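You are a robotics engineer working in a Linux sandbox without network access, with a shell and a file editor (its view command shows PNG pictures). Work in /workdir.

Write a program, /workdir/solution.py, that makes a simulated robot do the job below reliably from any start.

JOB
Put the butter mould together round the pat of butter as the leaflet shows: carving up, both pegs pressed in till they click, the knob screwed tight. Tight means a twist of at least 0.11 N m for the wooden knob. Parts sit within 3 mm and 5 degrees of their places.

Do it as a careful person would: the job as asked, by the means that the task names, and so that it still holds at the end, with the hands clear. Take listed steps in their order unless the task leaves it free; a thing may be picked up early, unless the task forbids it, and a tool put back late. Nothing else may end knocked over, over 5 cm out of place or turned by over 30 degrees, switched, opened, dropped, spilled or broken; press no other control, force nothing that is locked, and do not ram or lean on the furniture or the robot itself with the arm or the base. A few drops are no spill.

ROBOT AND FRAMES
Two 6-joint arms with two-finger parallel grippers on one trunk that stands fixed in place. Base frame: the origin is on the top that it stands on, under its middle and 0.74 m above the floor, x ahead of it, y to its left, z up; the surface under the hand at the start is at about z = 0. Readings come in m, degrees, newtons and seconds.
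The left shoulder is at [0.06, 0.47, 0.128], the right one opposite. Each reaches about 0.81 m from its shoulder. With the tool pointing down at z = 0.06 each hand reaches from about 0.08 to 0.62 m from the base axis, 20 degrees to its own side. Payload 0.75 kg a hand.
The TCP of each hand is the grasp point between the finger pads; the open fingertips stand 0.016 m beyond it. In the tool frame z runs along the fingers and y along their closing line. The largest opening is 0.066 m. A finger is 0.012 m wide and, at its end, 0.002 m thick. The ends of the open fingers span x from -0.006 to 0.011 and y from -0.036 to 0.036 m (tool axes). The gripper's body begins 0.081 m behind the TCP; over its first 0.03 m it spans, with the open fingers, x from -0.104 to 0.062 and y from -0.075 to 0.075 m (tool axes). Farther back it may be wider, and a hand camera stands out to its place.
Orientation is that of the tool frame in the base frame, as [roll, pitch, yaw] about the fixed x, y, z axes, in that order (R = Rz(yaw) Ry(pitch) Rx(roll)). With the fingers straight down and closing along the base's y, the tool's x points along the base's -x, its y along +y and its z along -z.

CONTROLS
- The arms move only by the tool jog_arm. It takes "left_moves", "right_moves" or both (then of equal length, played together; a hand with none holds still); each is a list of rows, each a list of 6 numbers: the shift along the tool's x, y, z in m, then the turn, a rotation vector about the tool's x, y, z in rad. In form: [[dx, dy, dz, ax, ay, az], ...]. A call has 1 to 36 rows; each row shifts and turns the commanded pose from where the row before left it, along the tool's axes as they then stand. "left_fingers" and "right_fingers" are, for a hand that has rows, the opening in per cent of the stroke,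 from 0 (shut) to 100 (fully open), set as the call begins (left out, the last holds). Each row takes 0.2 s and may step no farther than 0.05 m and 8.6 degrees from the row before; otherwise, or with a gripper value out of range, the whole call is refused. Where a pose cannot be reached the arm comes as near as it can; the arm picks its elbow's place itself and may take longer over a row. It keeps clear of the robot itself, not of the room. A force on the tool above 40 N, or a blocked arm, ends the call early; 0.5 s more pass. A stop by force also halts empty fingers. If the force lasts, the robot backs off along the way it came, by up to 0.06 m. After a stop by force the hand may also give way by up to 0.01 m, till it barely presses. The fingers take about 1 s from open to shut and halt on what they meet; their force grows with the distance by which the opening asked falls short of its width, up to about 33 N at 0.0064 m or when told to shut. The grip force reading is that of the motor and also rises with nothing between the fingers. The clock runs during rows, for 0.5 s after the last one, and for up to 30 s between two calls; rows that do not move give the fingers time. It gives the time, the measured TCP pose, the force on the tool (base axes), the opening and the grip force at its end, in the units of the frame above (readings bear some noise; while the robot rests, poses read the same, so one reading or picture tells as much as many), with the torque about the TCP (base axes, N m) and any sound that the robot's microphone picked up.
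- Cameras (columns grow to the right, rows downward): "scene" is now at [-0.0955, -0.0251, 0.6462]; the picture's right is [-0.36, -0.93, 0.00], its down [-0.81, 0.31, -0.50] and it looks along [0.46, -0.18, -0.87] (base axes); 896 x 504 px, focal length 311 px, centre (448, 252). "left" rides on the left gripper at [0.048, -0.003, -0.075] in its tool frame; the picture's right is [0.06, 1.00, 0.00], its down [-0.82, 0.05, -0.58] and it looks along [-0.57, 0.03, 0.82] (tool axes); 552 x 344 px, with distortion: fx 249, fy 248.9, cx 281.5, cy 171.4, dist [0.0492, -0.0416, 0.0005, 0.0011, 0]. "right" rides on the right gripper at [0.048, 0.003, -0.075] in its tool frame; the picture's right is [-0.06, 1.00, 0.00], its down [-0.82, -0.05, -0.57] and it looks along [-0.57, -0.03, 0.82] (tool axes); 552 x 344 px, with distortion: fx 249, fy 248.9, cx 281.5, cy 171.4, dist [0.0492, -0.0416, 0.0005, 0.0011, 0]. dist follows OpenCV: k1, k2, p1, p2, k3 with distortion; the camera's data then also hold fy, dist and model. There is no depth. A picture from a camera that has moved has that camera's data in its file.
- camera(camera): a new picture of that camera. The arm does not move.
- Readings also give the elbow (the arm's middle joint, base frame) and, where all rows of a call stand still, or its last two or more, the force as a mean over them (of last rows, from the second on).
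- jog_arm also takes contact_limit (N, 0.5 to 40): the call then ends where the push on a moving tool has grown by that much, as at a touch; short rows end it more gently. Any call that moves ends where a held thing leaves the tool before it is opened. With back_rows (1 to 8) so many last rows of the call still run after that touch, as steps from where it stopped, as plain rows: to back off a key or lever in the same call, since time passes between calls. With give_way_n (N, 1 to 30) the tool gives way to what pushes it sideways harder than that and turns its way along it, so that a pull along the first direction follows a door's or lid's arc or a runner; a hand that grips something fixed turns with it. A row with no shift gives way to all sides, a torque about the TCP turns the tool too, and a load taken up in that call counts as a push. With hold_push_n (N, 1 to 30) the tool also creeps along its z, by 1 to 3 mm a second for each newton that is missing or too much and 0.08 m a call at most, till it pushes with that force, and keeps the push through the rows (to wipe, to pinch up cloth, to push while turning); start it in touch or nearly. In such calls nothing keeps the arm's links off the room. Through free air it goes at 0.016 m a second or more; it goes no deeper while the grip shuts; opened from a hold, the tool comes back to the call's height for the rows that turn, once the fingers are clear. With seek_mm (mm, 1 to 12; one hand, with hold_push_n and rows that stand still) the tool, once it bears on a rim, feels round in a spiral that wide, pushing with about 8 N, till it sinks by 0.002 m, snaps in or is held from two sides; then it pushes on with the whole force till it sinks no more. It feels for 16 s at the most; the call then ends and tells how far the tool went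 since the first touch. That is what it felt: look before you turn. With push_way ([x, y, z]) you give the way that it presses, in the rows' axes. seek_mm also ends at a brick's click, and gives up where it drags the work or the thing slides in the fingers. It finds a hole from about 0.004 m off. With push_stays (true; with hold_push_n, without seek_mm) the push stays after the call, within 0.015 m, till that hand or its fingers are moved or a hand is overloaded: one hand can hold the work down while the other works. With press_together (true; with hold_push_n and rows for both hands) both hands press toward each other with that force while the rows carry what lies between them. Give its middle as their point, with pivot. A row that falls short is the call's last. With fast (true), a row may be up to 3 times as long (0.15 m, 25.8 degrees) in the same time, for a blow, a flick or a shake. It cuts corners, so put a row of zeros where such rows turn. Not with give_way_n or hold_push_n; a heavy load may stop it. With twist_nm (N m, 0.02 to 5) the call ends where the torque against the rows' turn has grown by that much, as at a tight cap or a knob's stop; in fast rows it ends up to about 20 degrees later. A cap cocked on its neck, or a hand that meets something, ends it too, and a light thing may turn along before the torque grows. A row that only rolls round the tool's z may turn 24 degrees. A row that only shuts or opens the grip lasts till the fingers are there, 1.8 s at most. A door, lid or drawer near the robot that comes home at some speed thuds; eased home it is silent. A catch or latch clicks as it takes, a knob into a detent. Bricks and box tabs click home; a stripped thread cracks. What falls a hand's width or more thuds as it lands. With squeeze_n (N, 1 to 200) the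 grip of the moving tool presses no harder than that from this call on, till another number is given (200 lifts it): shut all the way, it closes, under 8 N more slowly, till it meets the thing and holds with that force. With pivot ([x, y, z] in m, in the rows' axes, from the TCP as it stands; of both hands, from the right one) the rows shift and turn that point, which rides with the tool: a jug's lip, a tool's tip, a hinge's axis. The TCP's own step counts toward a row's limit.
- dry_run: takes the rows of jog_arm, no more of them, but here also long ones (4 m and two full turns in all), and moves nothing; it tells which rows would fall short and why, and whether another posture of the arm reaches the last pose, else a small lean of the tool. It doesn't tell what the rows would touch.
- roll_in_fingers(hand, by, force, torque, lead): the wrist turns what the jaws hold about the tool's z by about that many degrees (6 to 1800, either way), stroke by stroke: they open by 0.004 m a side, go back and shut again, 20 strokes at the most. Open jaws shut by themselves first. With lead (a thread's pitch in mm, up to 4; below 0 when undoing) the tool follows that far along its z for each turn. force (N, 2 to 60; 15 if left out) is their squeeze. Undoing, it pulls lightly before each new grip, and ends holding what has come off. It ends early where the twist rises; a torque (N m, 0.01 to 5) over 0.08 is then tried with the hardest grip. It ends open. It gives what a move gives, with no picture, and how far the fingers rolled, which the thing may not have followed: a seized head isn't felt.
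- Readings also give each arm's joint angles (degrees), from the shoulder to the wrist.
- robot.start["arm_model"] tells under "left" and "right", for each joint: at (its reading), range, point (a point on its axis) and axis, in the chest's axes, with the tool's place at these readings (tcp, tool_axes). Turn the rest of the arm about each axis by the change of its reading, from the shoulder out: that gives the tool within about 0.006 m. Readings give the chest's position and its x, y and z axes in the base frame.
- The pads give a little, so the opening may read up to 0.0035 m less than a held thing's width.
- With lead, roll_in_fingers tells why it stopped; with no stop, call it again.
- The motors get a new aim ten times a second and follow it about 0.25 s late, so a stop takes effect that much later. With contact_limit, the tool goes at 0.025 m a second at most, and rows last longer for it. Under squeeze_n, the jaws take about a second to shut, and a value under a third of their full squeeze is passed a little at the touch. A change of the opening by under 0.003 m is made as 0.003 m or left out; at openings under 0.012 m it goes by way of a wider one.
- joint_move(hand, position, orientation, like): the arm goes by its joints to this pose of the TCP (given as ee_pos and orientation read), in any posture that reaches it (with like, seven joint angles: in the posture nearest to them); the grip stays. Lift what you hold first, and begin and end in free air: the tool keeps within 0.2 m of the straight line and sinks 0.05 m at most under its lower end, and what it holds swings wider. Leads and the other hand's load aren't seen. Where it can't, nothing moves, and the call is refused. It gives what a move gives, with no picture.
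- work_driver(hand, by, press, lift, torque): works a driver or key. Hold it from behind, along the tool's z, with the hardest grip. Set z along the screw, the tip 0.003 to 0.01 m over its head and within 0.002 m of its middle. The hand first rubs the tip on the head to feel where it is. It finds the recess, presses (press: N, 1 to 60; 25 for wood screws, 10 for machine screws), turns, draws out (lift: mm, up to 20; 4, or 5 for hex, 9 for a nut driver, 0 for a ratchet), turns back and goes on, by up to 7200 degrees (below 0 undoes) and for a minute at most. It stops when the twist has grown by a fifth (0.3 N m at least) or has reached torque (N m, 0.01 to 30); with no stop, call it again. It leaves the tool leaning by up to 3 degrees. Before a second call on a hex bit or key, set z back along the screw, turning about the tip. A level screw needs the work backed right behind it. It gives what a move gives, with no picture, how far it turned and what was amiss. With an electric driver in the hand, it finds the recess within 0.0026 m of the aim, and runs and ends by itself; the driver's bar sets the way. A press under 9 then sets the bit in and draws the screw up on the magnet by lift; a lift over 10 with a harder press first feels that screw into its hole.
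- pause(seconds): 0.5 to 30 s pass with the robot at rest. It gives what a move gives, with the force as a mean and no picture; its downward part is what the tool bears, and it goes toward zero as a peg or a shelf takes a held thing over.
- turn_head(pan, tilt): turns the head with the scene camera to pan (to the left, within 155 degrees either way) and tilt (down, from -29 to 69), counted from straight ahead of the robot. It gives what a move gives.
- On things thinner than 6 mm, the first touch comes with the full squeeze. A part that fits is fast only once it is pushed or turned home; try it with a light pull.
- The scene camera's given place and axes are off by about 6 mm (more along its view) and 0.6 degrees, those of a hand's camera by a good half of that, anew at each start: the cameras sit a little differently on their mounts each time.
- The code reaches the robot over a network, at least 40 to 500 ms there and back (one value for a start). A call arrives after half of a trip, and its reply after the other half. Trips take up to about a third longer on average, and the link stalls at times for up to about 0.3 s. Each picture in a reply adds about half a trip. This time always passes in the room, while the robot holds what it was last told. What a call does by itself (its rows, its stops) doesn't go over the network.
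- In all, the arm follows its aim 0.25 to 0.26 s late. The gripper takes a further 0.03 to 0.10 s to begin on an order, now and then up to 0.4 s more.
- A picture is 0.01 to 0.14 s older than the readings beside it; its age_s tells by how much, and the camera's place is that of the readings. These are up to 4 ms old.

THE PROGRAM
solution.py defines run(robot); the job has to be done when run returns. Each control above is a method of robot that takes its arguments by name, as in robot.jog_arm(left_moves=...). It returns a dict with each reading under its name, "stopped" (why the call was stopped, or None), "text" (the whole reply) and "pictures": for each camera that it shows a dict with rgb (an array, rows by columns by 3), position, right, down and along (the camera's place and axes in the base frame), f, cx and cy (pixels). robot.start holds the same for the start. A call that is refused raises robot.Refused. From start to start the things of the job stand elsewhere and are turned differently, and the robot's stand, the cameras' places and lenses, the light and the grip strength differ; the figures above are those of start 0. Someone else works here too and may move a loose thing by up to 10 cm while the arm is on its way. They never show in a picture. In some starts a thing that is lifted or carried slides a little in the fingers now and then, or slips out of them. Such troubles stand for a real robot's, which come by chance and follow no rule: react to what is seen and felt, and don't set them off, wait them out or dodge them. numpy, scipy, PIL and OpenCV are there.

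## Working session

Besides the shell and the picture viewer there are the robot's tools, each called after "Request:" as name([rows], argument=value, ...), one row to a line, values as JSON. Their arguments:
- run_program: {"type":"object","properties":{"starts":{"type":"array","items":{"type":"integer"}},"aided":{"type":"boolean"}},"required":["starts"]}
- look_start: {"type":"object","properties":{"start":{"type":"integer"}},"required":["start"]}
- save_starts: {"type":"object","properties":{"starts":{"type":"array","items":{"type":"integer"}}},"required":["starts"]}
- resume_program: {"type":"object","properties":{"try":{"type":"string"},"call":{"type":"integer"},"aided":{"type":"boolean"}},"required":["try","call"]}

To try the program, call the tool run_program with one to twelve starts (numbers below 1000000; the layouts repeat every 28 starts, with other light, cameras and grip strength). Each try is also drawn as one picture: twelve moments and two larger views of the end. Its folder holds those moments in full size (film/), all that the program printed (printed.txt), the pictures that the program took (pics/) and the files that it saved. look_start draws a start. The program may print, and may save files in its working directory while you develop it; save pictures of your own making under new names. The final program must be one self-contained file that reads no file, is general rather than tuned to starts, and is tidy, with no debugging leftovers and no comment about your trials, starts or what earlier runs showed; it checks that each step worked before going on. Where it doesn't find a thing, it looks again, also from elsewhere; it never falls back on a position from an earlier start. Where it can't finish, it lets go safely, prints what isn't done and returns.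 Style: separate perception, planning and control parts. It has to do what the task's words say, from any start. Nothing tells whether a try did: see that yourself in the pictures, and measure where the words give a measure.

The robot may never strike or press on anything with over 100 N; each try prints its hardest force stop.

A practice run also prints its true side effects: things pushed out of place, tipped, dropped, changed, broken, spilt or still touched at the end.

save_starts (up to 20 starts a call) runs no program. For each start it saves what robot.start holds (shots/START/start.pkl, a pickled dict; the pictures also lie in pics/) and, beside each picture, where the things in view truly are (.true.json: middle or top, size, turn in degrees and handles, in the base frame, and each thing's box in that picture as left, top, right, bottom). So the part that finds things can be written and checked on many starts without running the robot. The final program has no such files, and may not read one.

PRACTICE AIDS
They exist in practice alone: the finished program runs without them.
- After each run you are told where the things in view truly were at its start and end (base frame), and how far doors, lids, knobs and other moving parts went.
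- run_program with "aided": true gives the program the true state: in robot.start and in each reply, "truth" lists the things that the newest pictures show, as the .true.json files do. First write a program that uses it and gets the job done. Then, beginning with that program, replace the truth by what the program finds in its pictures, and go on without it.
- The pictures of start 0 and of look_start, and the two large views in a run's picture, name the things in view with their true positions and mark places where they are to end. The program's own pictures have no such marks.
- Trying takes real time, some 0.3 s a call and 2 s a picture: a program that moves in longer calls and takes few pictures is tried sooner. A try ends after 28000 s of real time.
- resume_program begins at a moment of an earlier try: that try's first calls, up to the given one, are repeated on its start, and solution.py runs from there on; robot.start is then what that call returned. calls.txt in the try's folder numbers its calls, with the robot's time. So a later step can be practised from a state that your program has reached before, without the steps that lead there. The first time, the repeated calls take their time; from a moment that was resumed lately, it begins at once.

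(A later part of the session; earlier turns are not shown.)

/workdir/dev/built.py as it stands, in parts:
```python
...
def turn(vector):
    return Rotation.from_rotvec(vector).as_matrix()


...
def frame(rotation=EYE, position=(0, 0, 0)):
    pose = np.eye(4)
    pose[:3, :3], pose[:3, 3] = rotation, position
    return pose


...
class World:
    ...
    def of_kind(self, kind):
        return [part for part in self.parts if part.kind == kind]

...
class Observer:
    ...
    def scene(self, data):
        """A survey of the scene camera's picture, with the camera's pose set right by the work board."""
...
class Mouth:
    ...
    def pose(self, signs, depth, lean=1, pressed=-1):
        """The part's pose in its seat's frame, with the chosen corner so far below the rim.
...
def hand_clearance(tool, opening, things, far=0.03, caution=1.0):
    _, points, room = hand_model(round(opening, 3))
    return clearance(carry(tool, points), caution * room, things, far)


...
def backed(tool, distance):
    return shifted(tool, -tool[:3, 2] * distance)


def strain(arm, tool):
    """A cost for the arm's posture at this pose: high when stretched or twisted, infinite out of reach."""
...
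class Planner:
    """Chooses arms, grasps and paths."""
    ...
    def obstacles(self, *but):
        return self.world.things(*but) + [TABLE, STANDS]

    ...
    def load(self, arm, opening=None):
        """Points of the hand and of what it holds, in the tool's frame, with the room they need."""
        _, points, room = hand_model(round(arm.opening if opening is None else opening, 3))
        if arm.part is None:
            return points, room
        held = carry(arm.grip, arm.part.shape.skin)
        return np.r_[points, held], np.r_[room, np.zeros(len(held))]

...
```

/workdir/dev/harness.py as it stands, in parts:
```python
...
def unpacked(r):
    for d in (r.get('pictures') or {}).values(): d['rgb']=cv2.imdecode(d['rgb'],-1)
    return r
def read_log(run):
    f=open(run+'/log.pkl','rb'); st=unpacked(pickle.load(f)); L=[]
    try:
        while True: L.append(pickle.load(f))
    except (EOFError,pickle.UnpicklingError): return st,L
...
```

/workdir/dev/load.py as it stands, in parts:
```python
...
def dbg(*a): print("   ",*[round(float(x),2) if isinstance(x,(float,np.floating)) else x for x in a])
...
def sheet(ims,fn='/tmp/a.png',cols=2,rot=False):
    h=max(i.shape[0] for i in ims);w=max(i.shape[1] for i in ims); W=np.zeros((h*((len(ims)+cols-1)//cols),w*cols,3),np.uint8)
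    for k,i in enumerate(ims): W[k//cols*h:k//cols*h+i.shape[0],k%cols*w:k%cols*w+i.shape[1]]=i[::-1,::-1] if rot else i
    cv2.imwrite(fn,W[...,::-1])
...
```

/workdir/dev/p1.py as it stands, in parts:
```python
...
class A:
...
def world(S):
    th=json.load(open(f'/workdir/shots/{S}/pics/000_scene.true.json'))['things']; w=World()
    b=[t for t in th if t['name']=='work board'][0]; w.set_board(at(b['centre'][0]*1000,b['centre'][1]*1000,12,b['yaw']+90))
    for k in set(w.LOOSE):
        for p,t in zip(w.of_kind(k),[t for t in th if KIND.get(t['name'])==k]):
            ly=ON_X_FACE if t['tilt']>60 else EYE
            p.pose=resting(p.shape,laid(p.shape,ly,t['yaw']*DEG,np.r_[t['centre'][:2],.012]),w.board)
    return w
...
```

View /tmp/a.png

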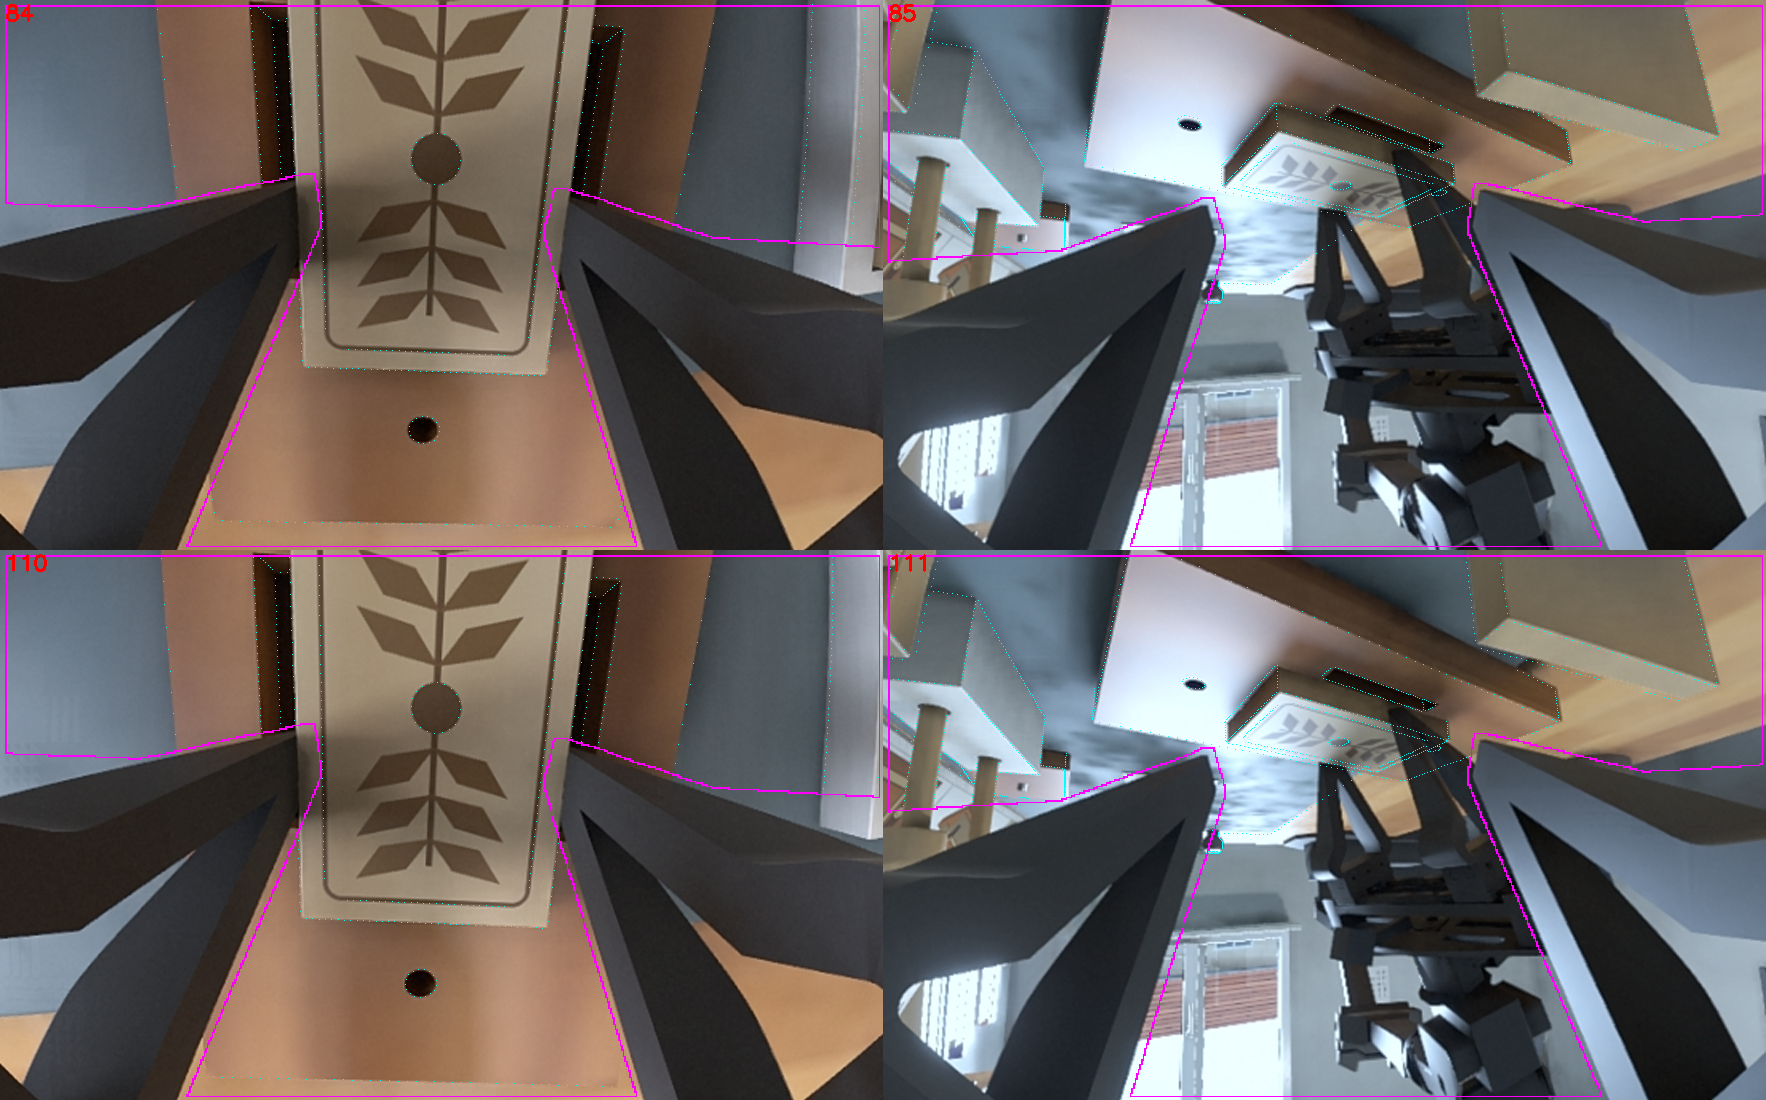

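```bash
cd /workdir && grep -E "EVENT" runs/0[345]*/dbg.txt | grep -vE "snap|torque|anchor refused" | cut -c1-200 | head -50; echo; for r in runs/04[6-9]_* runs/05*; do awk -v r=$r '/ROUTE/{k=$3} / grip | held /{s=$0; sub(/.*\[/,"",s); sub(/\].*/,"",s); n=split(s,a," "); m=sqrt(a[1]^2+a[2]^2+a[3]^2); t=sqrt(a[4]^2+a[5]^2+a[6]^2); if(m>3||t>3) print r,k,$0}' $r/dbg.txt; done | cut -c1-140 | head -70
```

```text
runs/040_start29/dbg.txt:536 EVENT roll_in_fingers the force on the tool changed by as much as was asked; the commanded pose is now the measured one None
runs/040_start29/dbg.txt:538 EVENT roll_in_fingers the jaws are shut, and hold nothing None
runs/040_start29/dbg.txt:540 EVENT roll_in_fingers the jaws are shut, and hold nothing None
runs/048_start39/dbg.txt:618 EVENT jog_arm stopped in row 25 (right hand): the held thing left the tool; the commanded pose is now the measured one None
runs/048_start39/dbg.txt:629 EVENT jog_arm stopped in row 1 (right hand): the held thing left the tool; the commanded pose is now the measured one None
runs/049_start32/dbg.txt:208 EVENT jog_arm stopped in row 7 (right hand): the held thing left the tool; the commanded pose is now the measured one None
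runs/049_start8/dbg.txt:699 EVENT jog_arm stopped in row 16 (right hand): the force on the tool passed its limit at 42 N (the readings are from after the stop) (hand on the other arm); the commanded p
runs/050_start33/dbg.txt:145 EVENT jog_arm stopped in row 6 (right hand): the held thing left the tool; the commanded pose is now the measured one None
runs/050_start40/dbg.txt:106 EVENT jog_arm stopped in row 7 (left hand): the held thing left the tool; the commanded pose is now the measured one None
runs/050_start45/dbg.txt:183 EVENT jog_arm stopped in row 7 (right hand): the held thing left the tool; the commanded pose is now the measured one None
runs/051_start49/dbg.txt:560 EVENT jog_arm stopped in row 11 (left hand): the held thing left the tool; the commanded pose is now the measured one None

runs/047_start29 knob 526 grip [-3.25 -0.36  0.45  0.22 -1.95  0.02]
runs/048_start28 butter 83 grip [ 3.46 -2.   -4.16 -0.43  0.96 -0.21]
runs/048_start28 butter 86 grip [-0.36  1.99  2.39  0.29 -1.68  0.2 ]
runs/048_start28 side 123 grip [-2.76  0.02  2.16 -1.05 -1.14 -0.06]
runs/048_start28 side 155 held 0.9 129 [ 2.09  0.62 -2.17  0.28  0.76  0.24]
runs/048_start28 end 239 grip [ 3.65  0.09 -0.85 -0.61 -0.16  0.05]
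runs/048_start28 end 242 grip [-3.66  0.04  0.82  0.28 -0.22 -0.21]
runs/048_start28 yoke 295 grip [ 1.65 -0.09 -0.36  0.05 -8.14 -0.27]
runs/048_start28 yoke 304 grip [ 0.34 -0.01  0.27 -0.45 -3.31 -0.14]
runs/048_start28 yoke 307 grip [ 0.88  0.05 -0.08  0.17 -5.03 -0.06]
runs/048_start28 yoke 363 grip [ 0.4   0.07  3.15  0.06 -0.23  0.18]
runs/048_start28 yoke 375 grip [-0.57 -0.01 -0.26 -0.07 10.17  0.04]
runs/048_start31 butter 84 held 0.84 102 [-3.57 -0.36  3.5  -0.14 -0.53  0.02]
runs/048_start31 side 152 held 0.89 99 [ 1.19  0.26 -3.06  0.17  0.84  0.16]
runs/048_start31 plate 566 grip [-0.4   0.14  1.67 -0.03  4.56 -0.5 ]
runs/048_start32 butter 84 grip [-0.94 -0.19  7.84  0.46  1.19  0.35]
runs/048_start32 end 184 held 0.8 65 [-0.2  -0.23  6.39 -0.29  3.51  0.03]
runs/048_start32 end 188 grip [ 0.76  0.24 -3.54  0.04 -2.32 -0.  ]
runs/048_start32 end 221 held 0.87 63 [ 0.23 -0.17  4.6  -0.07  1.43 -0.6 ]
runs/048_start39 side 129 grip [3.19 0.08 4.   0.16 1.24 0.05]
runs/048_start39 side 163 grip [-0.42  0.09  4.1   0.6  -0.73 -0.04]
runs/048_start39 end 209 grip [-0.72 -0.38  3.14 -0.59 -1.71  0.37]
runs/048_start39 end 250 held 0.85 100 [-2.67  0.97  2.57  0.86  4.53  0.19]
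runs/048_start39 end 254 grip [-1.24 -0.21  4.43  0.1  -5.27  0.31]
runs/048_start39 plate 500 grip [-0.42 -0.01  1.86  0.54  4.78  0.05]
runs/048_start39 knob 618 EVENT jog_arm stopped in row 25 (right hand): the held thing left the tool; the commanded pose is now the measured
runs/048_start39 knob 629 EVENT jog_arm stopped in row 1 (right hand): the held thing left the tool; the commanded pose is now the measured 
runs/049_start15 butter 125 held 0.71 121 [-4.14  0.67  3.9   0.   -0.25  0.19]
runs/049_start15 end 316 grip [ 3.21  0.62 -1.08  0.4  -2.89 -0.18]
runs/049_start15 yoke 360 grip [-0.31 -0.04 -1.53  0.17  5.61  0.02]
runs/049_start15 yoke 443 grip [-1.14  0.35 -0.14  0.11  4.39  0.33]
runs/049_start18 end 232 held 0.82 63 [-1.23  0.58  6.84 -0.08  2.96  0.06]
runs/049_start18 end 238 grip [ 0.81  0.06 -9.09  1.09 -1.86  0.25]
runs/049_start2 butter 109 held 0.72 156 [-0.35  0.9   3.23  0.07 -0.01 -0.02]
runs/049_start2 side 242 grip [ 2.26  0.18 -2.86  0.52  0.45  0.08]
runs/049_start2 end 312 held 0.92 62 [-1.28 -0.45  3.11  0.02 -5.84  0.25]
runs/049_start2 end 318 grip [ 1.3  -0.25 -4.52 -0.7   7.69 -0.16]
runs/049_start2 yoke 437 grip [ 0.22 -0.03  1.08 -0.39 -8.26 -0.14]
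runs/049_start2 peg 607 grip [ 1.85  0.02 -2.7  -0.21 -3.34 -0.19]
runs/049_start2 peg 613 grip [-1.27 -0.05  0.57  0.14  5.17  0.57]
runs/049_start28 butter 114 held 0.7 115 [-2.03  0.32  2.44  0.01 -0.65 -0.12]
runs/049_start28 butter 120 grip [ 3.08  0.06  3.08 -0.68 -0.38 -0.26]
runs/049_start28 side 157 grip [ 2.41  0.05  2.38  0.03  0.86 -0.07]
runs/049_start28 side 194 held 0.86 129 [ 2.16  0.14 -2.25  0.22  0.67  0.16]
runs/049_start28 side 200 grip [-0.65  0.05  7.19  0.13 -1.42  0.04]
runs/049_start28 yoke 364 grip [ 0.21 -0.09  0.24 -0.37 -3.77  0.27]
runs/049_start28 yoke 376 grip [ 0.39 -0.04  0.16 -0.35 -5.39  0.01]
runs/049_start32 butter 129 held 0.82 108 [-4.33  0.71  3.21 -0.16 -0.26  0.14]
runs/049_start32 side 208 EVENT jog_arm stopped in row 7 (right hand): the held thing left the tool; the commanded pose is now the measured 
runs/049_start32 side 209 MISHAP the right arm was stopped: stopped in row 7 (right hand): the held thing left the tool; the commanded pose 
runs/049_start32 side 229 held 0.88 133 [ 1.62 -0.49 -2.58  0.18  0.8   0.1 ]
runs/049_start32 yoke 399 grip [ 0.61  0.04 -0.06 -0.22 -6.01  0.14]
runs/049_start32 yoke 412 grip [ 0.6  -0.03 -0.23 -0.38 -4.07 -0.06]
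runs/049_start32 yoke 481 grip [-0.09 -0.05 -0.81 -0.81  5.16  0.04]
runs/049_start32 plate 675 grip [ 0.49 -0.04  0.45  0.15 -5.45 -0.21]
runs/049_start32 plate 691 held 0.87 148 [ 0.36  0.08 -1.37 -0.04 -5.37 -0.06]
runs/049_start39 side 154 grip [ 2.41  0.05 -1.79 -0.16  0.17  0.13]
runs/049_start39 side 198 grip [ 1.9   0.12  6.86  1.19  1.79 -0.25]
runs/049_start39 yoke 379 held 0.92 69 [-0.29 -0.04  4.11 -0.2  -5.05 -0.34]
runs/049_start6 butter 118 held 0.9 93 [-3.91 -0.21  3.11  0.16 -0.15 -0.13]
runs/049_start6 side 205 grip [ 2.25  0.4  -2.95  0.5   0.95  0.14]
runs/049_start6 yoke 350 grip [ 3.29  0.27 -1.55 -0.31 -5.87  0.26]
runs/049_start6 yoke 354 grip [-2.92 -0.21  1.65  0.65  1.13  0.26]
runs/049_start6 yoke 365 grip [ 2.88  0.27 -1.77 -0.56 -4.63 -0.32]
runs/049_start6 yoke 379 grip [ 2.1   0.33 -1.5  -0.81 -3.41 -0.19]
runs/049_start6 yoke 394 grip [ 1.58  0.11 -0.92 -0.98 -6.36 -0.2 ]
runs/049_start6 yoke 410 grip [ 1.37  0.11 -0.8  -0.86 -4.69 -0.25]
runs/049_start6 yoke 479 grip [-0.2   0.06 -0.85 -0.73  5.18  0.21]
runs/049_start6 yoke 492 grip [-0.84  0.03 -0.17 -0.12  5.52 -0.07]
runs/049_start6 yoke 507 grip [-1.29 -0.19  0.63  0.07 10.43  0.45]
```

```bash
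cd /workdir && grep -nE "spot knob|MISHAP|risen" runs/051_start44/dbg.txt | tail -30; grep -hE "spot knob" runs/05*/dbg.txt | awk '{print $4}' | sort -n | awk '{a[NR]=$1} END{print NR, a[1],a[int(NR*.05)],a[int(NR*.1)],a[int(NR*.25)],a[int(NR*.5)]}'; for k in block butter side end yoke peg plate; do grep -hE "spot $k" runs/05*/dbg.txt | awk '{print $4}' | sort -n | awk -v k=$k '{a[NR]=$1} END{print k, NR, a[1],a[2],a[int(NR*.05)],a[int(NR*.1)],a[int(NR*.25)],a[int(NR*.5)]}'; done
```

```text
377:329 MISHAP the end does not sit in its place
719:639 spot knob 0.77 74 [-1.6  -1.8  -0.14 -0.09 -0.03 -0.  ]
721:642 spot knob 0.68 82 [ 0.23  0.29 -0.77  0.21 -0.14  0.03]
724:645 spot knob 0.65 74 [0.08 0.04 0.2  0.14 0.02 0.01]
737:665 spot knob 0.89 74 [ 0.13 -0.24  0.98 -0.06  0.24  0.  ]
739:668 spot knob 0.68 88 [-0.16  0.19 -0.43 -0.27  0.2   0.03]
741:670 spot knob 0.77 80 [-0.12 -0.1   0.33 -0.21  0.07  0.03]
762:691 risen 0.3 0.55
765:700 spot knob 0.5 74 [ 0.19 -0.37 -1.36  0.06 -0.24 -0.03]
767:703 spot knob 0.49 88 [-0.2   0.37  0.18 -0.47 -0.09 -0.09]
768:703 MISHAP the knob is not where it was
770:709 spot knob 0.5 74 [-0.24 -0.08  0.15 -0.14  0.03 -0.03]
772:712 spot knob 0.51 89 [-0.13  0.41  0.05 -0.13 -0.47  0.01]
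774:714 spot knob 0.5 80 [ 0.   -0.01  0.93 -0.19  0.04 -0.05]
775:714 MISHAP the knob is not where it was
777:720 spot knob 0.54 75 [ 0.45 -0.28 -0.96 -0.5  -0.68 -0.21]
779:723 spot knob 0.52 90 [-0.21  0.36  0.65 -0.36  0.28 -0.01]
781:725 spot knob 0.47 80 [-0.09 -0.11  1.17  0.26  0.74 -0.02]
782:725 MISHAP the knob is not where it was
784:731 spot knob 0.55 74 [-0.36 -0.6   0.37  0.52  0.38  0.16]
786:734 spot knob 0.5 90 [ 0.19  0.75 -0.18 -0.41  0.17 -0.06]
789:737 spot knob 0.46 80 [ 0.18 -0.34  0.79  0.37 -0.07  0.1 ]
790:737 MISHAP the knob is not where it was
141 0.0 0.5 0.53 0.63 0.72
block 76 0.05 0.36 0.4 0.84 0.92 0.96
butter 70 0.7 0.7 0.77 0.78 0.86 0.91
side 147 0.38 0.39 0.67 0.81 0.86 0.89
end 123 0.46 0.62 0.77 0.83 0.9 0.93
yoke 140 0.62 0.62 0.68 0.72 0.78 0.84
peg 120 0.64 0.65 0.69 0.71 0.76 0.8
plate 66 0.69 0.74 0.78 0.81 0.89 0.97
```

```bash
cd /workdir && cat > dev/d1.py <<'E'
exec(open('/workdir/dev/load.py').read()); import harness
for run,n in [('049_start32',208),('050_start33',145),('050_start40',106),('050_start45',183),('051_start49',560)]:
    st,L=harness.read_log('runs/'+run)
    print(run, [l for l in open(f'runs/{run}/dbg.txt') if 'ROUTE' in l and int(l.split()[0])<=n][-1].strip())
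    for m,name,kw,r,snap in L:
        if n-5<=m<=n and name!='camera':
            h='left' if 'left_moves' in kw or kw.get('hand')=='left' else 'right'
            print('  ',m,name,len(kw.get(h+'_moves',[])),'t',r['clock'],np.array(r[h+'_ee_pos'])*1000,r[h+'_opening'],r[h+'_grasp_force'],r.get('heard'))
    for m,name,kw,r,snap in L:
        if m>n and name=='camera' and kw['camera']=='scene':
            harness.unpacked(r); cv2.imwrite(f'/tmp/drop_{run}.png',r['pictures']['scene']['rgb'][60:400,200:720,::-1]); break
ims=[cv2.resize(cv2.imread(f)[...,::-1],None,fx=1.3,fy=1.3) for f in sorted(_g.glob('/tmp/drop_*.png'))]
sheet(ims,cols=3)
E
python dev/d1.py
```

```text
049_start32 197 ROUTE side 1.31 right -1.00 False
   204 jog_arm 7 t 433.1 [ 485.4 -295.2  104.5] 0.026 0.1 None
   206 jog_arm 5 t 435.8 [ 484.9 -296.1   92. ] 0.026 0.0 None
   207 jog_arm 1 t 437.2 [ 485.  -296.    92.1] 0.0111 32.8 None
   208 jog_arm 9 t 439.9 [ 485.2 -296.   118.7] 0.0 25.1 None
050_start33 132 ROUTE side 0.72 right -1.00 False
   141 jog_arm 5 t 285.5 [ 425.6 -243.4   93.9] 0.0259 0.0 None
   142 jog_arm 1 t 286.7 [ 425.7 -243.5   93.9] 0.0112 32.6 None
   143 jog_arm 9 t 289.2 [ 425.4 -244.2  121. ] 0.0112 32.6 None
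   145 jog_arm 22 t 293.1 [ 394.3 -142.1  164.7] 0.0 25.9 None
050_start40 92 ROUTE butter 0.36 left -1.00 False
   102 jog_arm 5 t 192.5 [332.9 291.4  48.6] 0.0655 0.0 None
   103 jog_arm 1 t 194.1 [333.1 291.7  48.6] 0.0516 5.0 None
   104 jog_arm 7 t 196.1 [331.9 292.3  71.1] 0.0516 4.7 None
   106 jog_arm 15 t 199.7 [320.7 197.2 135.5] 0.0244 0.1 None
050_start45 172 ROUTE side 13.81 right -0.64 False
   179 jog_arm 7 t 341.3 [ 479.5 -247.    85. ] 0.0262 0.0 None
   181 jog_arm 5 t 343.3 [ 478.9 -238.7   76.9] 0.0262 0.0 None
   182 jog_arm 1 t 344.4 [ 479.  -238.7   77. ] 0.0112 22.1 None
   183 jog_arm 9 t 346.7 [ 480.2 -238.1  102.3] 0.0 17.1 None
051_start49 547 ROUTE plate 3.22 left -1.00 False
   556 jog_arm 5 t 1055.7 [438.  122.1  34.5] 0.0661 0.1 None
   557 jog_arm 1 t 1057.3 [438.1 122.2  34.5] 0.0571 32.9 None
   558 jog_arm 8 t 1059.6 [437.8 123.3  55.9] 0.0571 33.2 None
   560 jog_arm 17 t 1063.2 [310.3  12.9 173.3] 0.0 15.2 None
```

View /tmp/a.png

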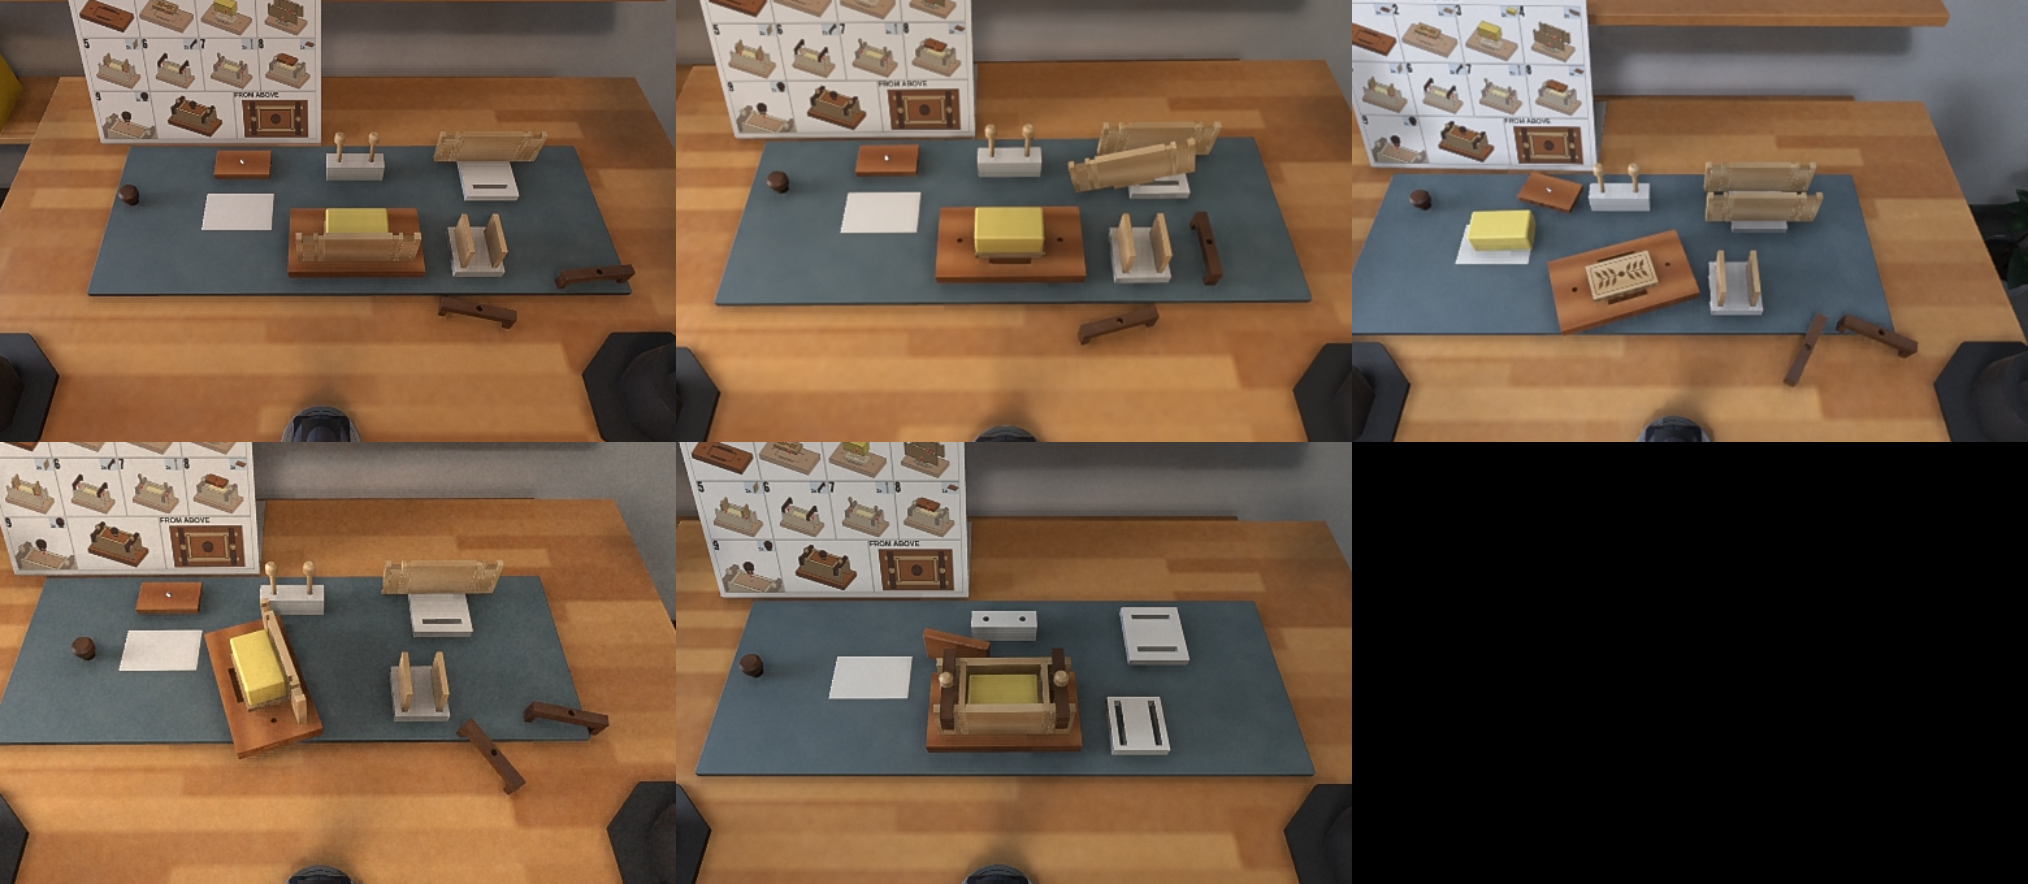

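```bash
cd /workdir && grep -nE "MISHAP|ROUTE|spot butter|find butter" runs/051_start52/dbg.txt | tail; cat dev/p2.py; cat dev/p1.py; python - <<'E'
import cv2,glob
f=sorted(glob.glob('/workdir/runs/051_start52/pics/*scene.png'))[-1]
g=sorted(glob.glob('/workdir/runs/051_start52/pics/*right.png'))[-1]
import numpy as np
a=cv2.resize(cv2.imread(f)[60:400,200:720],None,fx=1.6,fy=1.6); b=cv2.resize(cv2.imread(g),None,fx=1.581,fy=1.581)
h=min(len(a),len(b)); cv2.imwrite('/tmp/a.png',np.hstack([a[:h],b[:h]]))
E
```

```text
4:8 find butter 1.39 [537.53  33.67  47.39  13.4    8.7   81.93]
51:49 ROUTE block 1.83 left -0.98 False
103:91 ROUTE butter 15.43 right -0.64 False
105:94 spot butter 0.86 181 [-12.03   6.07   6.68  -4.49 -14.08  -2.73]
106:94 MISHAP the butter cannot be gripped as planned
114:101 MISHAP the hands cannot bring the butter to its place
121:105 MISHAP the hands cannot bring the butter to its place
128:109 MISHAP the hands cannot bring the butter to its place
import sys; sys.argv=sys.argv[:1]
exec(open('/workdir/dev/p1.py').read())
for S,kind,G in ((24,'butter',((0,0,0),-Z,Y,54,21,32,8,70)),(21,'block',((0,0,0),-Z,Y,59,7,42,14,60))):
    w=world(S); arms=[A('left',1),A('right',-1)]; pl=Planner(w,arms); part=w.of_kind(kind)[0]
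    GRIPS[kind]=[G]; grasps_of.cache_clear(); rows=[]
    names=['board','leaflet']+[p.kind for p in w.parts if p is not part]+['table','stands']
    for a in arms:
        for g in grasps_of(kind,True):
            tool=part.pose@g.tool; st=strain(a,tool)
            if st<40:
                cl=[min(hand_clearance(backed(tool,b),g.opening,[t]) for b in (0,.015,.035)) for t in pl.obstacles(part)]
                q=a.kinematics.solve(tool)/DEG
                rows.append((-min(cl),a.name,st,q[2],names[int(np.argmin(cl))],np.degrees(np.arcsin(g.tool[0,2])),carry(g.tool,FINGER_END[None])[0]/MM,g.tool[1,1]))
    for r in sorted(rows,key=first)[:14]: dbg(S,-r[0]*1e3,*r[1:])
exec(open('/workdir/dev/load.py').read()); import json
class A:
    def __init__(s,n,sg): s.name=n; s.kinematics=Kinematics([.06,.47*sg,.128]); s.calibration=Calibration(n,s.kinematics); s.part=None; s.opening=.066; s.tool=frame(np.diag([-1.,1,-1]),[.3,.47*sg,.27])
def world(S):
    th=json.load(open(f'/workdir/shots/{S}/pics/000_scene.true.json'))['things']; w=World()
    b=[t for t in th if t['name']=='work board'][0]; w.set_board(at(b['centre'][0]*1000,b['centre'][1]*1000,12,b['yaw']+90))
    for k in set(w.LOOSE):
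        for p,t in zip(w.of_kind(k),[t for t in th if KIND.get(t['name'])==k]):
            ly=ON_X_FACE if t['tilt']>60 else EYE
            p.pose=resting(p.shape,laid(p.shape,ly,t['yaw']*DEG,np.r_[t['centre'][:2],.012]),w.board)
    return w
if __name__=='__main__':
  for S in map(int,sys.argv[1:]):
    w=world(S); arms=[A('left',1),A('right',-1)]; pl=Planner(w,arms); out=f'{S}:'; t0=time.time()
    for k in SEATS:
        if any(p.pose is None for p in w.of_kind(k)): out+=f' {k}?'; continue
        out+=f' {k[:2]}'
        while w.open_seats(k):
            parts=[p for p in w.of_kind(k) if p.seat is None]
            try:
                r=pl.route(parts,w.open_seats(k)); p,seat=r.part,r.seat
                out+=f" {r.cost:.0f}"+''.join(a.name[0].upper()+'%d'%np.degrees(np.arccos(min(1,abs(g.tool[2,2])))).round() for a,g in r.holds)
                if r.stop is not None: out+=f'@{r.stop[0,3]:.2f},{r.stop[1,3]:.2f}'; p.pose=r.stop; p.propped=False; continue
            except Trouble: out+=' !!!'; p,seat=parts[0],w.open_seats(k)[0]
            p.pose=w.base.pose@seat; p.seat=seat; p.propped=False
        out+='|'
    print(out,f'{time.time()-t0:.0f}s',flush=True)
```

View /tmp/a.png

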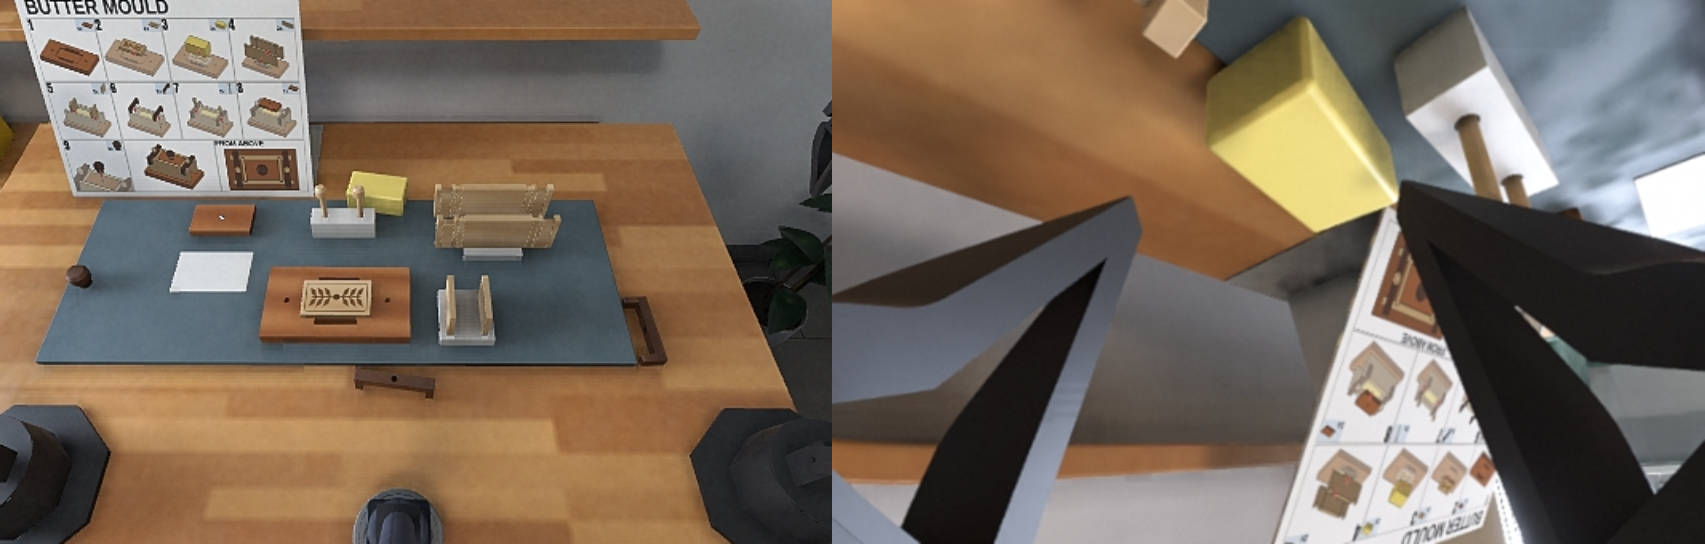

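```bash
cd /workdir && sed -n 96,130p runs/051_start52/dbg.txt | grep -v confirm; grep butter runs/051_start52/dbg.txt | head -20; python - <<'E'
import json
for S in (24,2):
  for t in json.load(open(f'/workdir/shots/{S}/pics/000_scene.true.json'))['things']:
    if 'butter pat' in t['name'] or 'paper' in t['name'] or 'wrap' in t['name'] or 'work board' in t['name']: print(S,t)
E
```

```text
89 anchored [ 0.18 -0.18 -0.91  0.09  0.39  0.07]
91 ROUTE butter 15.43 right -0.64 False
93 anchored [-0.75  0.75 -0.61 -0.13 -0.09  0.06]
94 spot butter 0.86 181 [-12.03   6.07   6.68  -4.49 -14.08  -2.73]
94 MISHAP the butter cannot be gripped as planned
99 anchored [ 0.5   0.4  -0.2   0.    0.08  0.07]
101 MISHAP the hands cannot bring the butter to its place
105 MISHAP the hands cannot bring the butter to its place
109 MISHAP the hands cannot bring the butter to its place
Traceback (most recent call last):
  File "/workdir/dev/harness.py", line 57, in run
8 find butter 1.39 [537.53  33.67  47.39  13.4    8.7   81.93]
47 confirm butter 1.4 [-0.48 -0.16 -0.01  0.44 -0.44  0.14]
49 confirm butter 1.4 [-0.52 -0.17 -0.01  0.44 -0.44  0.11]
91 confirm butter 1.4 [-0.46 -0.12 -0.01  0.42 -0.43  0.11]
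91 ROUTE butter 15.43 right -0.64 False
94 spot butter 0.86 181 [-12.03   6.07   6.68  -4.49 -14.08  -2.73]
94 MISHAP the butter cannot be gripped as planned
101 confirm butter 1.32 [-0.7  -5.45 -0.15  0.03  0.01  0.06]
101 MISHAP the hands cannot bring the butter to its place
105 confirm butter 1.32 [-0.78 -5.53 -0.13 -0.05  0.04 -0.13]
105 MISHAP the hands cannot bring the butter to its place
109 confirm butter 1.33 [-0.82 -5.5  -0.14  0.02  0.01  0.  ]
109 MISHAP the hands cannot bring the butter to its place
24 {'name': 'butter pat', 'centre': [0.528, 0.037, 0.032], 'size': [0.094, 0.054, 0.04], 'yaw': 80.0, 'tilt': 0, 'foot_top_z': [0.012, 0.052], 'box': [432, 121, 483, 160]}
24 {'name': 'work board', 'centre': [0.38, 0.09, 0.024], 'size': [0.84, 0.31, 0.047], 'yaw': -90.0, 'tilt': 0, 'foot_top_z': [0.0, 0.047], 'box': [182, 133, 660, 294]}
2 {'name': 'butter pat', 'centre': [0.383, -0.053, 0.032], 'size': [0.094, 0.054, 0.04], 'yaw': -15.0, 'tilt': 0, 'foot_top_z': [0.012, 0.052], 'box': [476, 155, 519, 212]}
2 {'name': 'work board', 'centre': [0.32, 0.034, 0.024], 'size': [0.84, 0.31, 0.047], 'yaw': -90.0, 'tilt': 0, 'foot_top_z': [0.0, 0.047], 'box': [193, 138, 699, 314]}
```

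```bash
cd /workdir && cat > dev/p2.py <<'E'
import sys; sys.argv=sys.argv[:1]
exec(open('/workdir/dev/p1.py').read())
w=world(24); arms=[A('left',1),A('right',-1)]; pl=Planner(w,arms); part=w.of_kind('butter')[0]; part.pose=at(528,37,52,80)
names=['board','leaflet']+[p.kind for p in w.parts if p is not part]+['table','stands']
for a in arms:
  for side in (1,-1):
    for shift in (-24,-12,0,12,24):
      out=f'{a.name} {side:2} {shift:3}:'
      for lean in range(0,71,5):
        L=lean*DEG*(1 if a.name=='left' else -1); z=turn(Y*L)@-Z; R=np.array([np.cross(side*Y,z),side*Y,z]).T
        tip=np.array([shift,0,-15.]); tool=part.pose@frame(R,tip*MM-R@FINGER_END)
        st=strain(a,tool)
        if st<30:
            cl=[min(hand_clearance(backed(tool,b),.066,[t],caution=0) for b in (0,.015,.035)) for t in pl.obstacles(part)]
            if min(cl)>0.002: out+=f' {lean}:{min(cl)*1e3:.0f}{names[int(np.argmin(cl))][:2]}/{st:.0f}'
      print(out)
E
python dev/p2.py
```

```text
left  1 -24:
left  1 -12:
left  1   0:
left  1  12:
left  1  24:
left -1 -24:
left -1 -12:
left -1   0:
left -1  12:
left -1  24:
right  1 -24:
right  1 -12:
right  1   0: 35:4si/10 40:3si/1
right  1  12: 40:3pe/6 45:2si/1
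right  1  24:
right -1 -24:
right -1 -12:
right -1   0:
right -1  12:
right -1  24:
```

```bash
cd /workdir && sed -i 's/if st<30:/if lean in (10,20,25,30,35,40,50,60):/; s/if min(cl)>0.002: out/out/; s/(-24,-12,0,12,24)/(-20,0,20)/; s#/{st:.0f}#/e{a.kinematics.solve(tool)[2]/DEG:.0f}#' dev/p2.py && python dev/p2.py
```

```text
left  1 -20: 10:-1pe/e11 20:-2pe/e11 25:-3pe/e11 30:-1pe/e27 35:-3pe/e35 40:-7le/e41 50:-10le/e49 60:-12ta/e54
left  1   0: 10:-0pe/e11 20:-1pe/e11 25:-1pe/e26 30:-4pe/e36 35:-4pe/e42 40:-10le/e46 50:-10le/e53 60:-12ta/e57
left  1  20: 10:-2pe/e11 20:-2pe/e26 25:2le/e35 30:-6le/e42 35:-9le/e46 40:-9le/e50 50:-10le/e56 60:-12ta/e59
left -1 -20: 10:-1pe/e11 20:-2pe/e11 25:-3pe/e11 30:-1pe/e20 35:-3pe/e32 40:-2pe/e39 50:-7le/e48 60:-7le/e53
left -1   0: 10:-1pe/e11 20:-1pe/e11 25:0pe/e20 30:-3pe/e32 35:-4pe/e39 40:-5le/e44 50:-9le/e52 60:-10le/e56
left -1  20: 10:-1pe/e11 20:-2pe/e19 25:-1pe/e32 30:-1pe/e39 35:-8le/e44 40:-9le/e49 50:-10le/e55 60:-10le/e59
right  1 -20: 10:0pe/e11 20:5si/e11 25:4si/e11 30:3si/e31 35:1si/e43 40:-1si/e51 50:-6si/e62 60:-6si/e69
right  1   0: 10:-4pe/e11 20:-0pe/e11 25:-0pe/e11 30:4pe/e11 35:4si/e29 40:3si/e41 50:-3si/e55 60:-5si/e64
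right  1  20: 10:-2pe/e11 20:-1pe/e11 25:-3pe/e11 30:-3pe/e11 35:-1pe/e11 40:-1pe/e26 50:1si/e47 60:-4si/e57
right -1 -20: 10:11bo/e11 20:3si/e11 25:-5si/e16 30:-5si/e37 35:-6si/e46 40:-6si/e54 50:-13bo/e64 60:-13bo/e71
right -1   0: 10:-4pe/e11 20:3si/e11 25:-1si/e11 30:-3si/e11 35:-6si/e35 40:-6si/e45 50:-7bo/e57 60:-13bo/e65
right -1  20: 10:-2pe/e11 20:-1pe/e11 25:-3pe/e11 30:-4si/e11 35:-6si/e11 40:-5si/e33 50:-6si/e49 60:-12ta/e58
```

```bash
cd /workdir && for r in runs/04[89]_* runs/05*; do awk -v r=$r '/ROUTE/{k=$3} /MISHAP/{print r,k,$0} / find /{if($1>9) print r,k,$1,$2,$3,$4}' $r/dbg.txt | uniq -f3 | head -6; done | cut -c6-110
```

```text
048_start28 yoke 287 MISHAP the mould is not to be seen where it should be
048_start28 yoke 338 MISHAP the yoke does not sit in its place
048_start28 yoke 378 MISHAP the mould is not to be seen where it should be
048_start31 end 286 MISHAP the end finds no way in
048_start31 peg 483 MISHAP something is in the way of the right arm
048_start32 yoke 326 MISHAP something is in the way of the right arm
048_start39 butter 75 MISHAP the butter is not where it was
048_start39 butter 81 find butter 1.57
048_start39 knob 637 MISHAP the knob is not on its stud
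048_start39 knob 646 find knob 0.56
048_start39 knob 648 find knob 0.49
048_start39 knob 650 find knob 0.64
049_start15 block 58 MISHAP the block is not where it was
049_start15 block 65 find block 1.33
049_start2 butter 132 MISHAP the butter does not sit in its place
049_start32 side 209 MISHAP the right arm was stopped: stopped in row 7 (right hand): the held thing left
049_start32 plate 684 MISHAP something is in the way of the left arm
049_start6 knob 747 MISHAP the plate is not to be seen where it should be
049_start8 block 58 MISHAP the block is not where it was
049_start8 block 65 find block 1.45
049_start8 plate 649 MISHAP something is in the way of the left arm
049_start8 plate 694 MISHAP something is in the way of the right arm
049_start8 plate 699 MISHAP the right arm was stopped: stopped in row 16 (right hand): the force on the t
049_start8 plate 716 MISHAP the hands cannot bring the plate to its place
049_start9 yoke 486 MISHAP the yoke finds no way in
049_start9 yoke 502 find yoke 1.24
050_start33 side 146 MISHAP the right arm was stopped: stopped in row 6 (right hand): the held thing left
050_start33 side 152 find side 0.61
050_start33 side 195 MISHAP the hands cannot bring the side to its place
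050_start33 side 207 find side 1.05
050_start33 side 207 MISHAP the hands cannot bring the side to its place
050_start36  50 find base 1.3
050_start36  50 MISHAP the hands' cameras do not see the base where it was
050_start38 knob 588 MISHAP the knob is not where it was
050_start38 knob 595 find knob 0.92
050_start40 butter 107 MISHAP the left arm was stopped: stopped in row 7 (left hand): the held thing left
050_start40 butter 113 find butter 1.47
050_start40 side 200 MISHAP the side cannot be gripped as planned
050_start40 side 213 MISHAP the side is not where it was
050_start40 side 229 MISHAP the side cannot be gripped as planned
050_start40 side 242 MISHAP the side is not where it was
050_start43 block 58 MISHAP the block is not where it was
050_start43 block 65 find block 1.37
050_start43 plate 649 MISHAP the plate does not sit in its place
050_start43 plate 667 MISHAP the plate cannot be gripped as planned
050_start43 plate 674 MISHAP the hands cannot bring the plate to its place
050_start45 side 184 MISHAP the right arm was stopped: stopped in row 7 (right hand): the held thing left
051_start44 end 329 MISHAP the end does not sit in its place
051_start44 knob 703 MISHAP the knob is not where it was
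051_start49 block 58 MISHAP the block is not where it was
051_start49 plate 561 MISHAP the left arm was stopped: stopped in row 11 (left hand): the held thing left
051_start49 plate 567 find plate 0.66
051_start49 plate 567 MISHAP the hands cannot bring the plate to its place
051_start51 block 151 MISHAP the block finds no way in
051_start52 butter 94 MISHAP the butter cannot be gripped as planned
051_start52 butter 101 MISHAP the hands cannot bring the butter to its place
051_start56  47 find knob 0.76
051_start61 knob 592 MISHAP the knob is not where it was
051_start61 knob 599 find knob 0.53
051_start61 knob 601 find knob 0.5
051_start61 knob 603 find knob 0.57
051_start61 knob 603 MISHAP the knob is nowhere to be seen
051_start61 knob 607 find knob 0.53
051_start68  49 find knob 0.64
051_start68 butter 125 find knob 0.6
051_start68 butter 127 find knob 0.62
051_start68 side 203 MISHAP the side is not where it was
051_start68 side 210 find side 0.69
```

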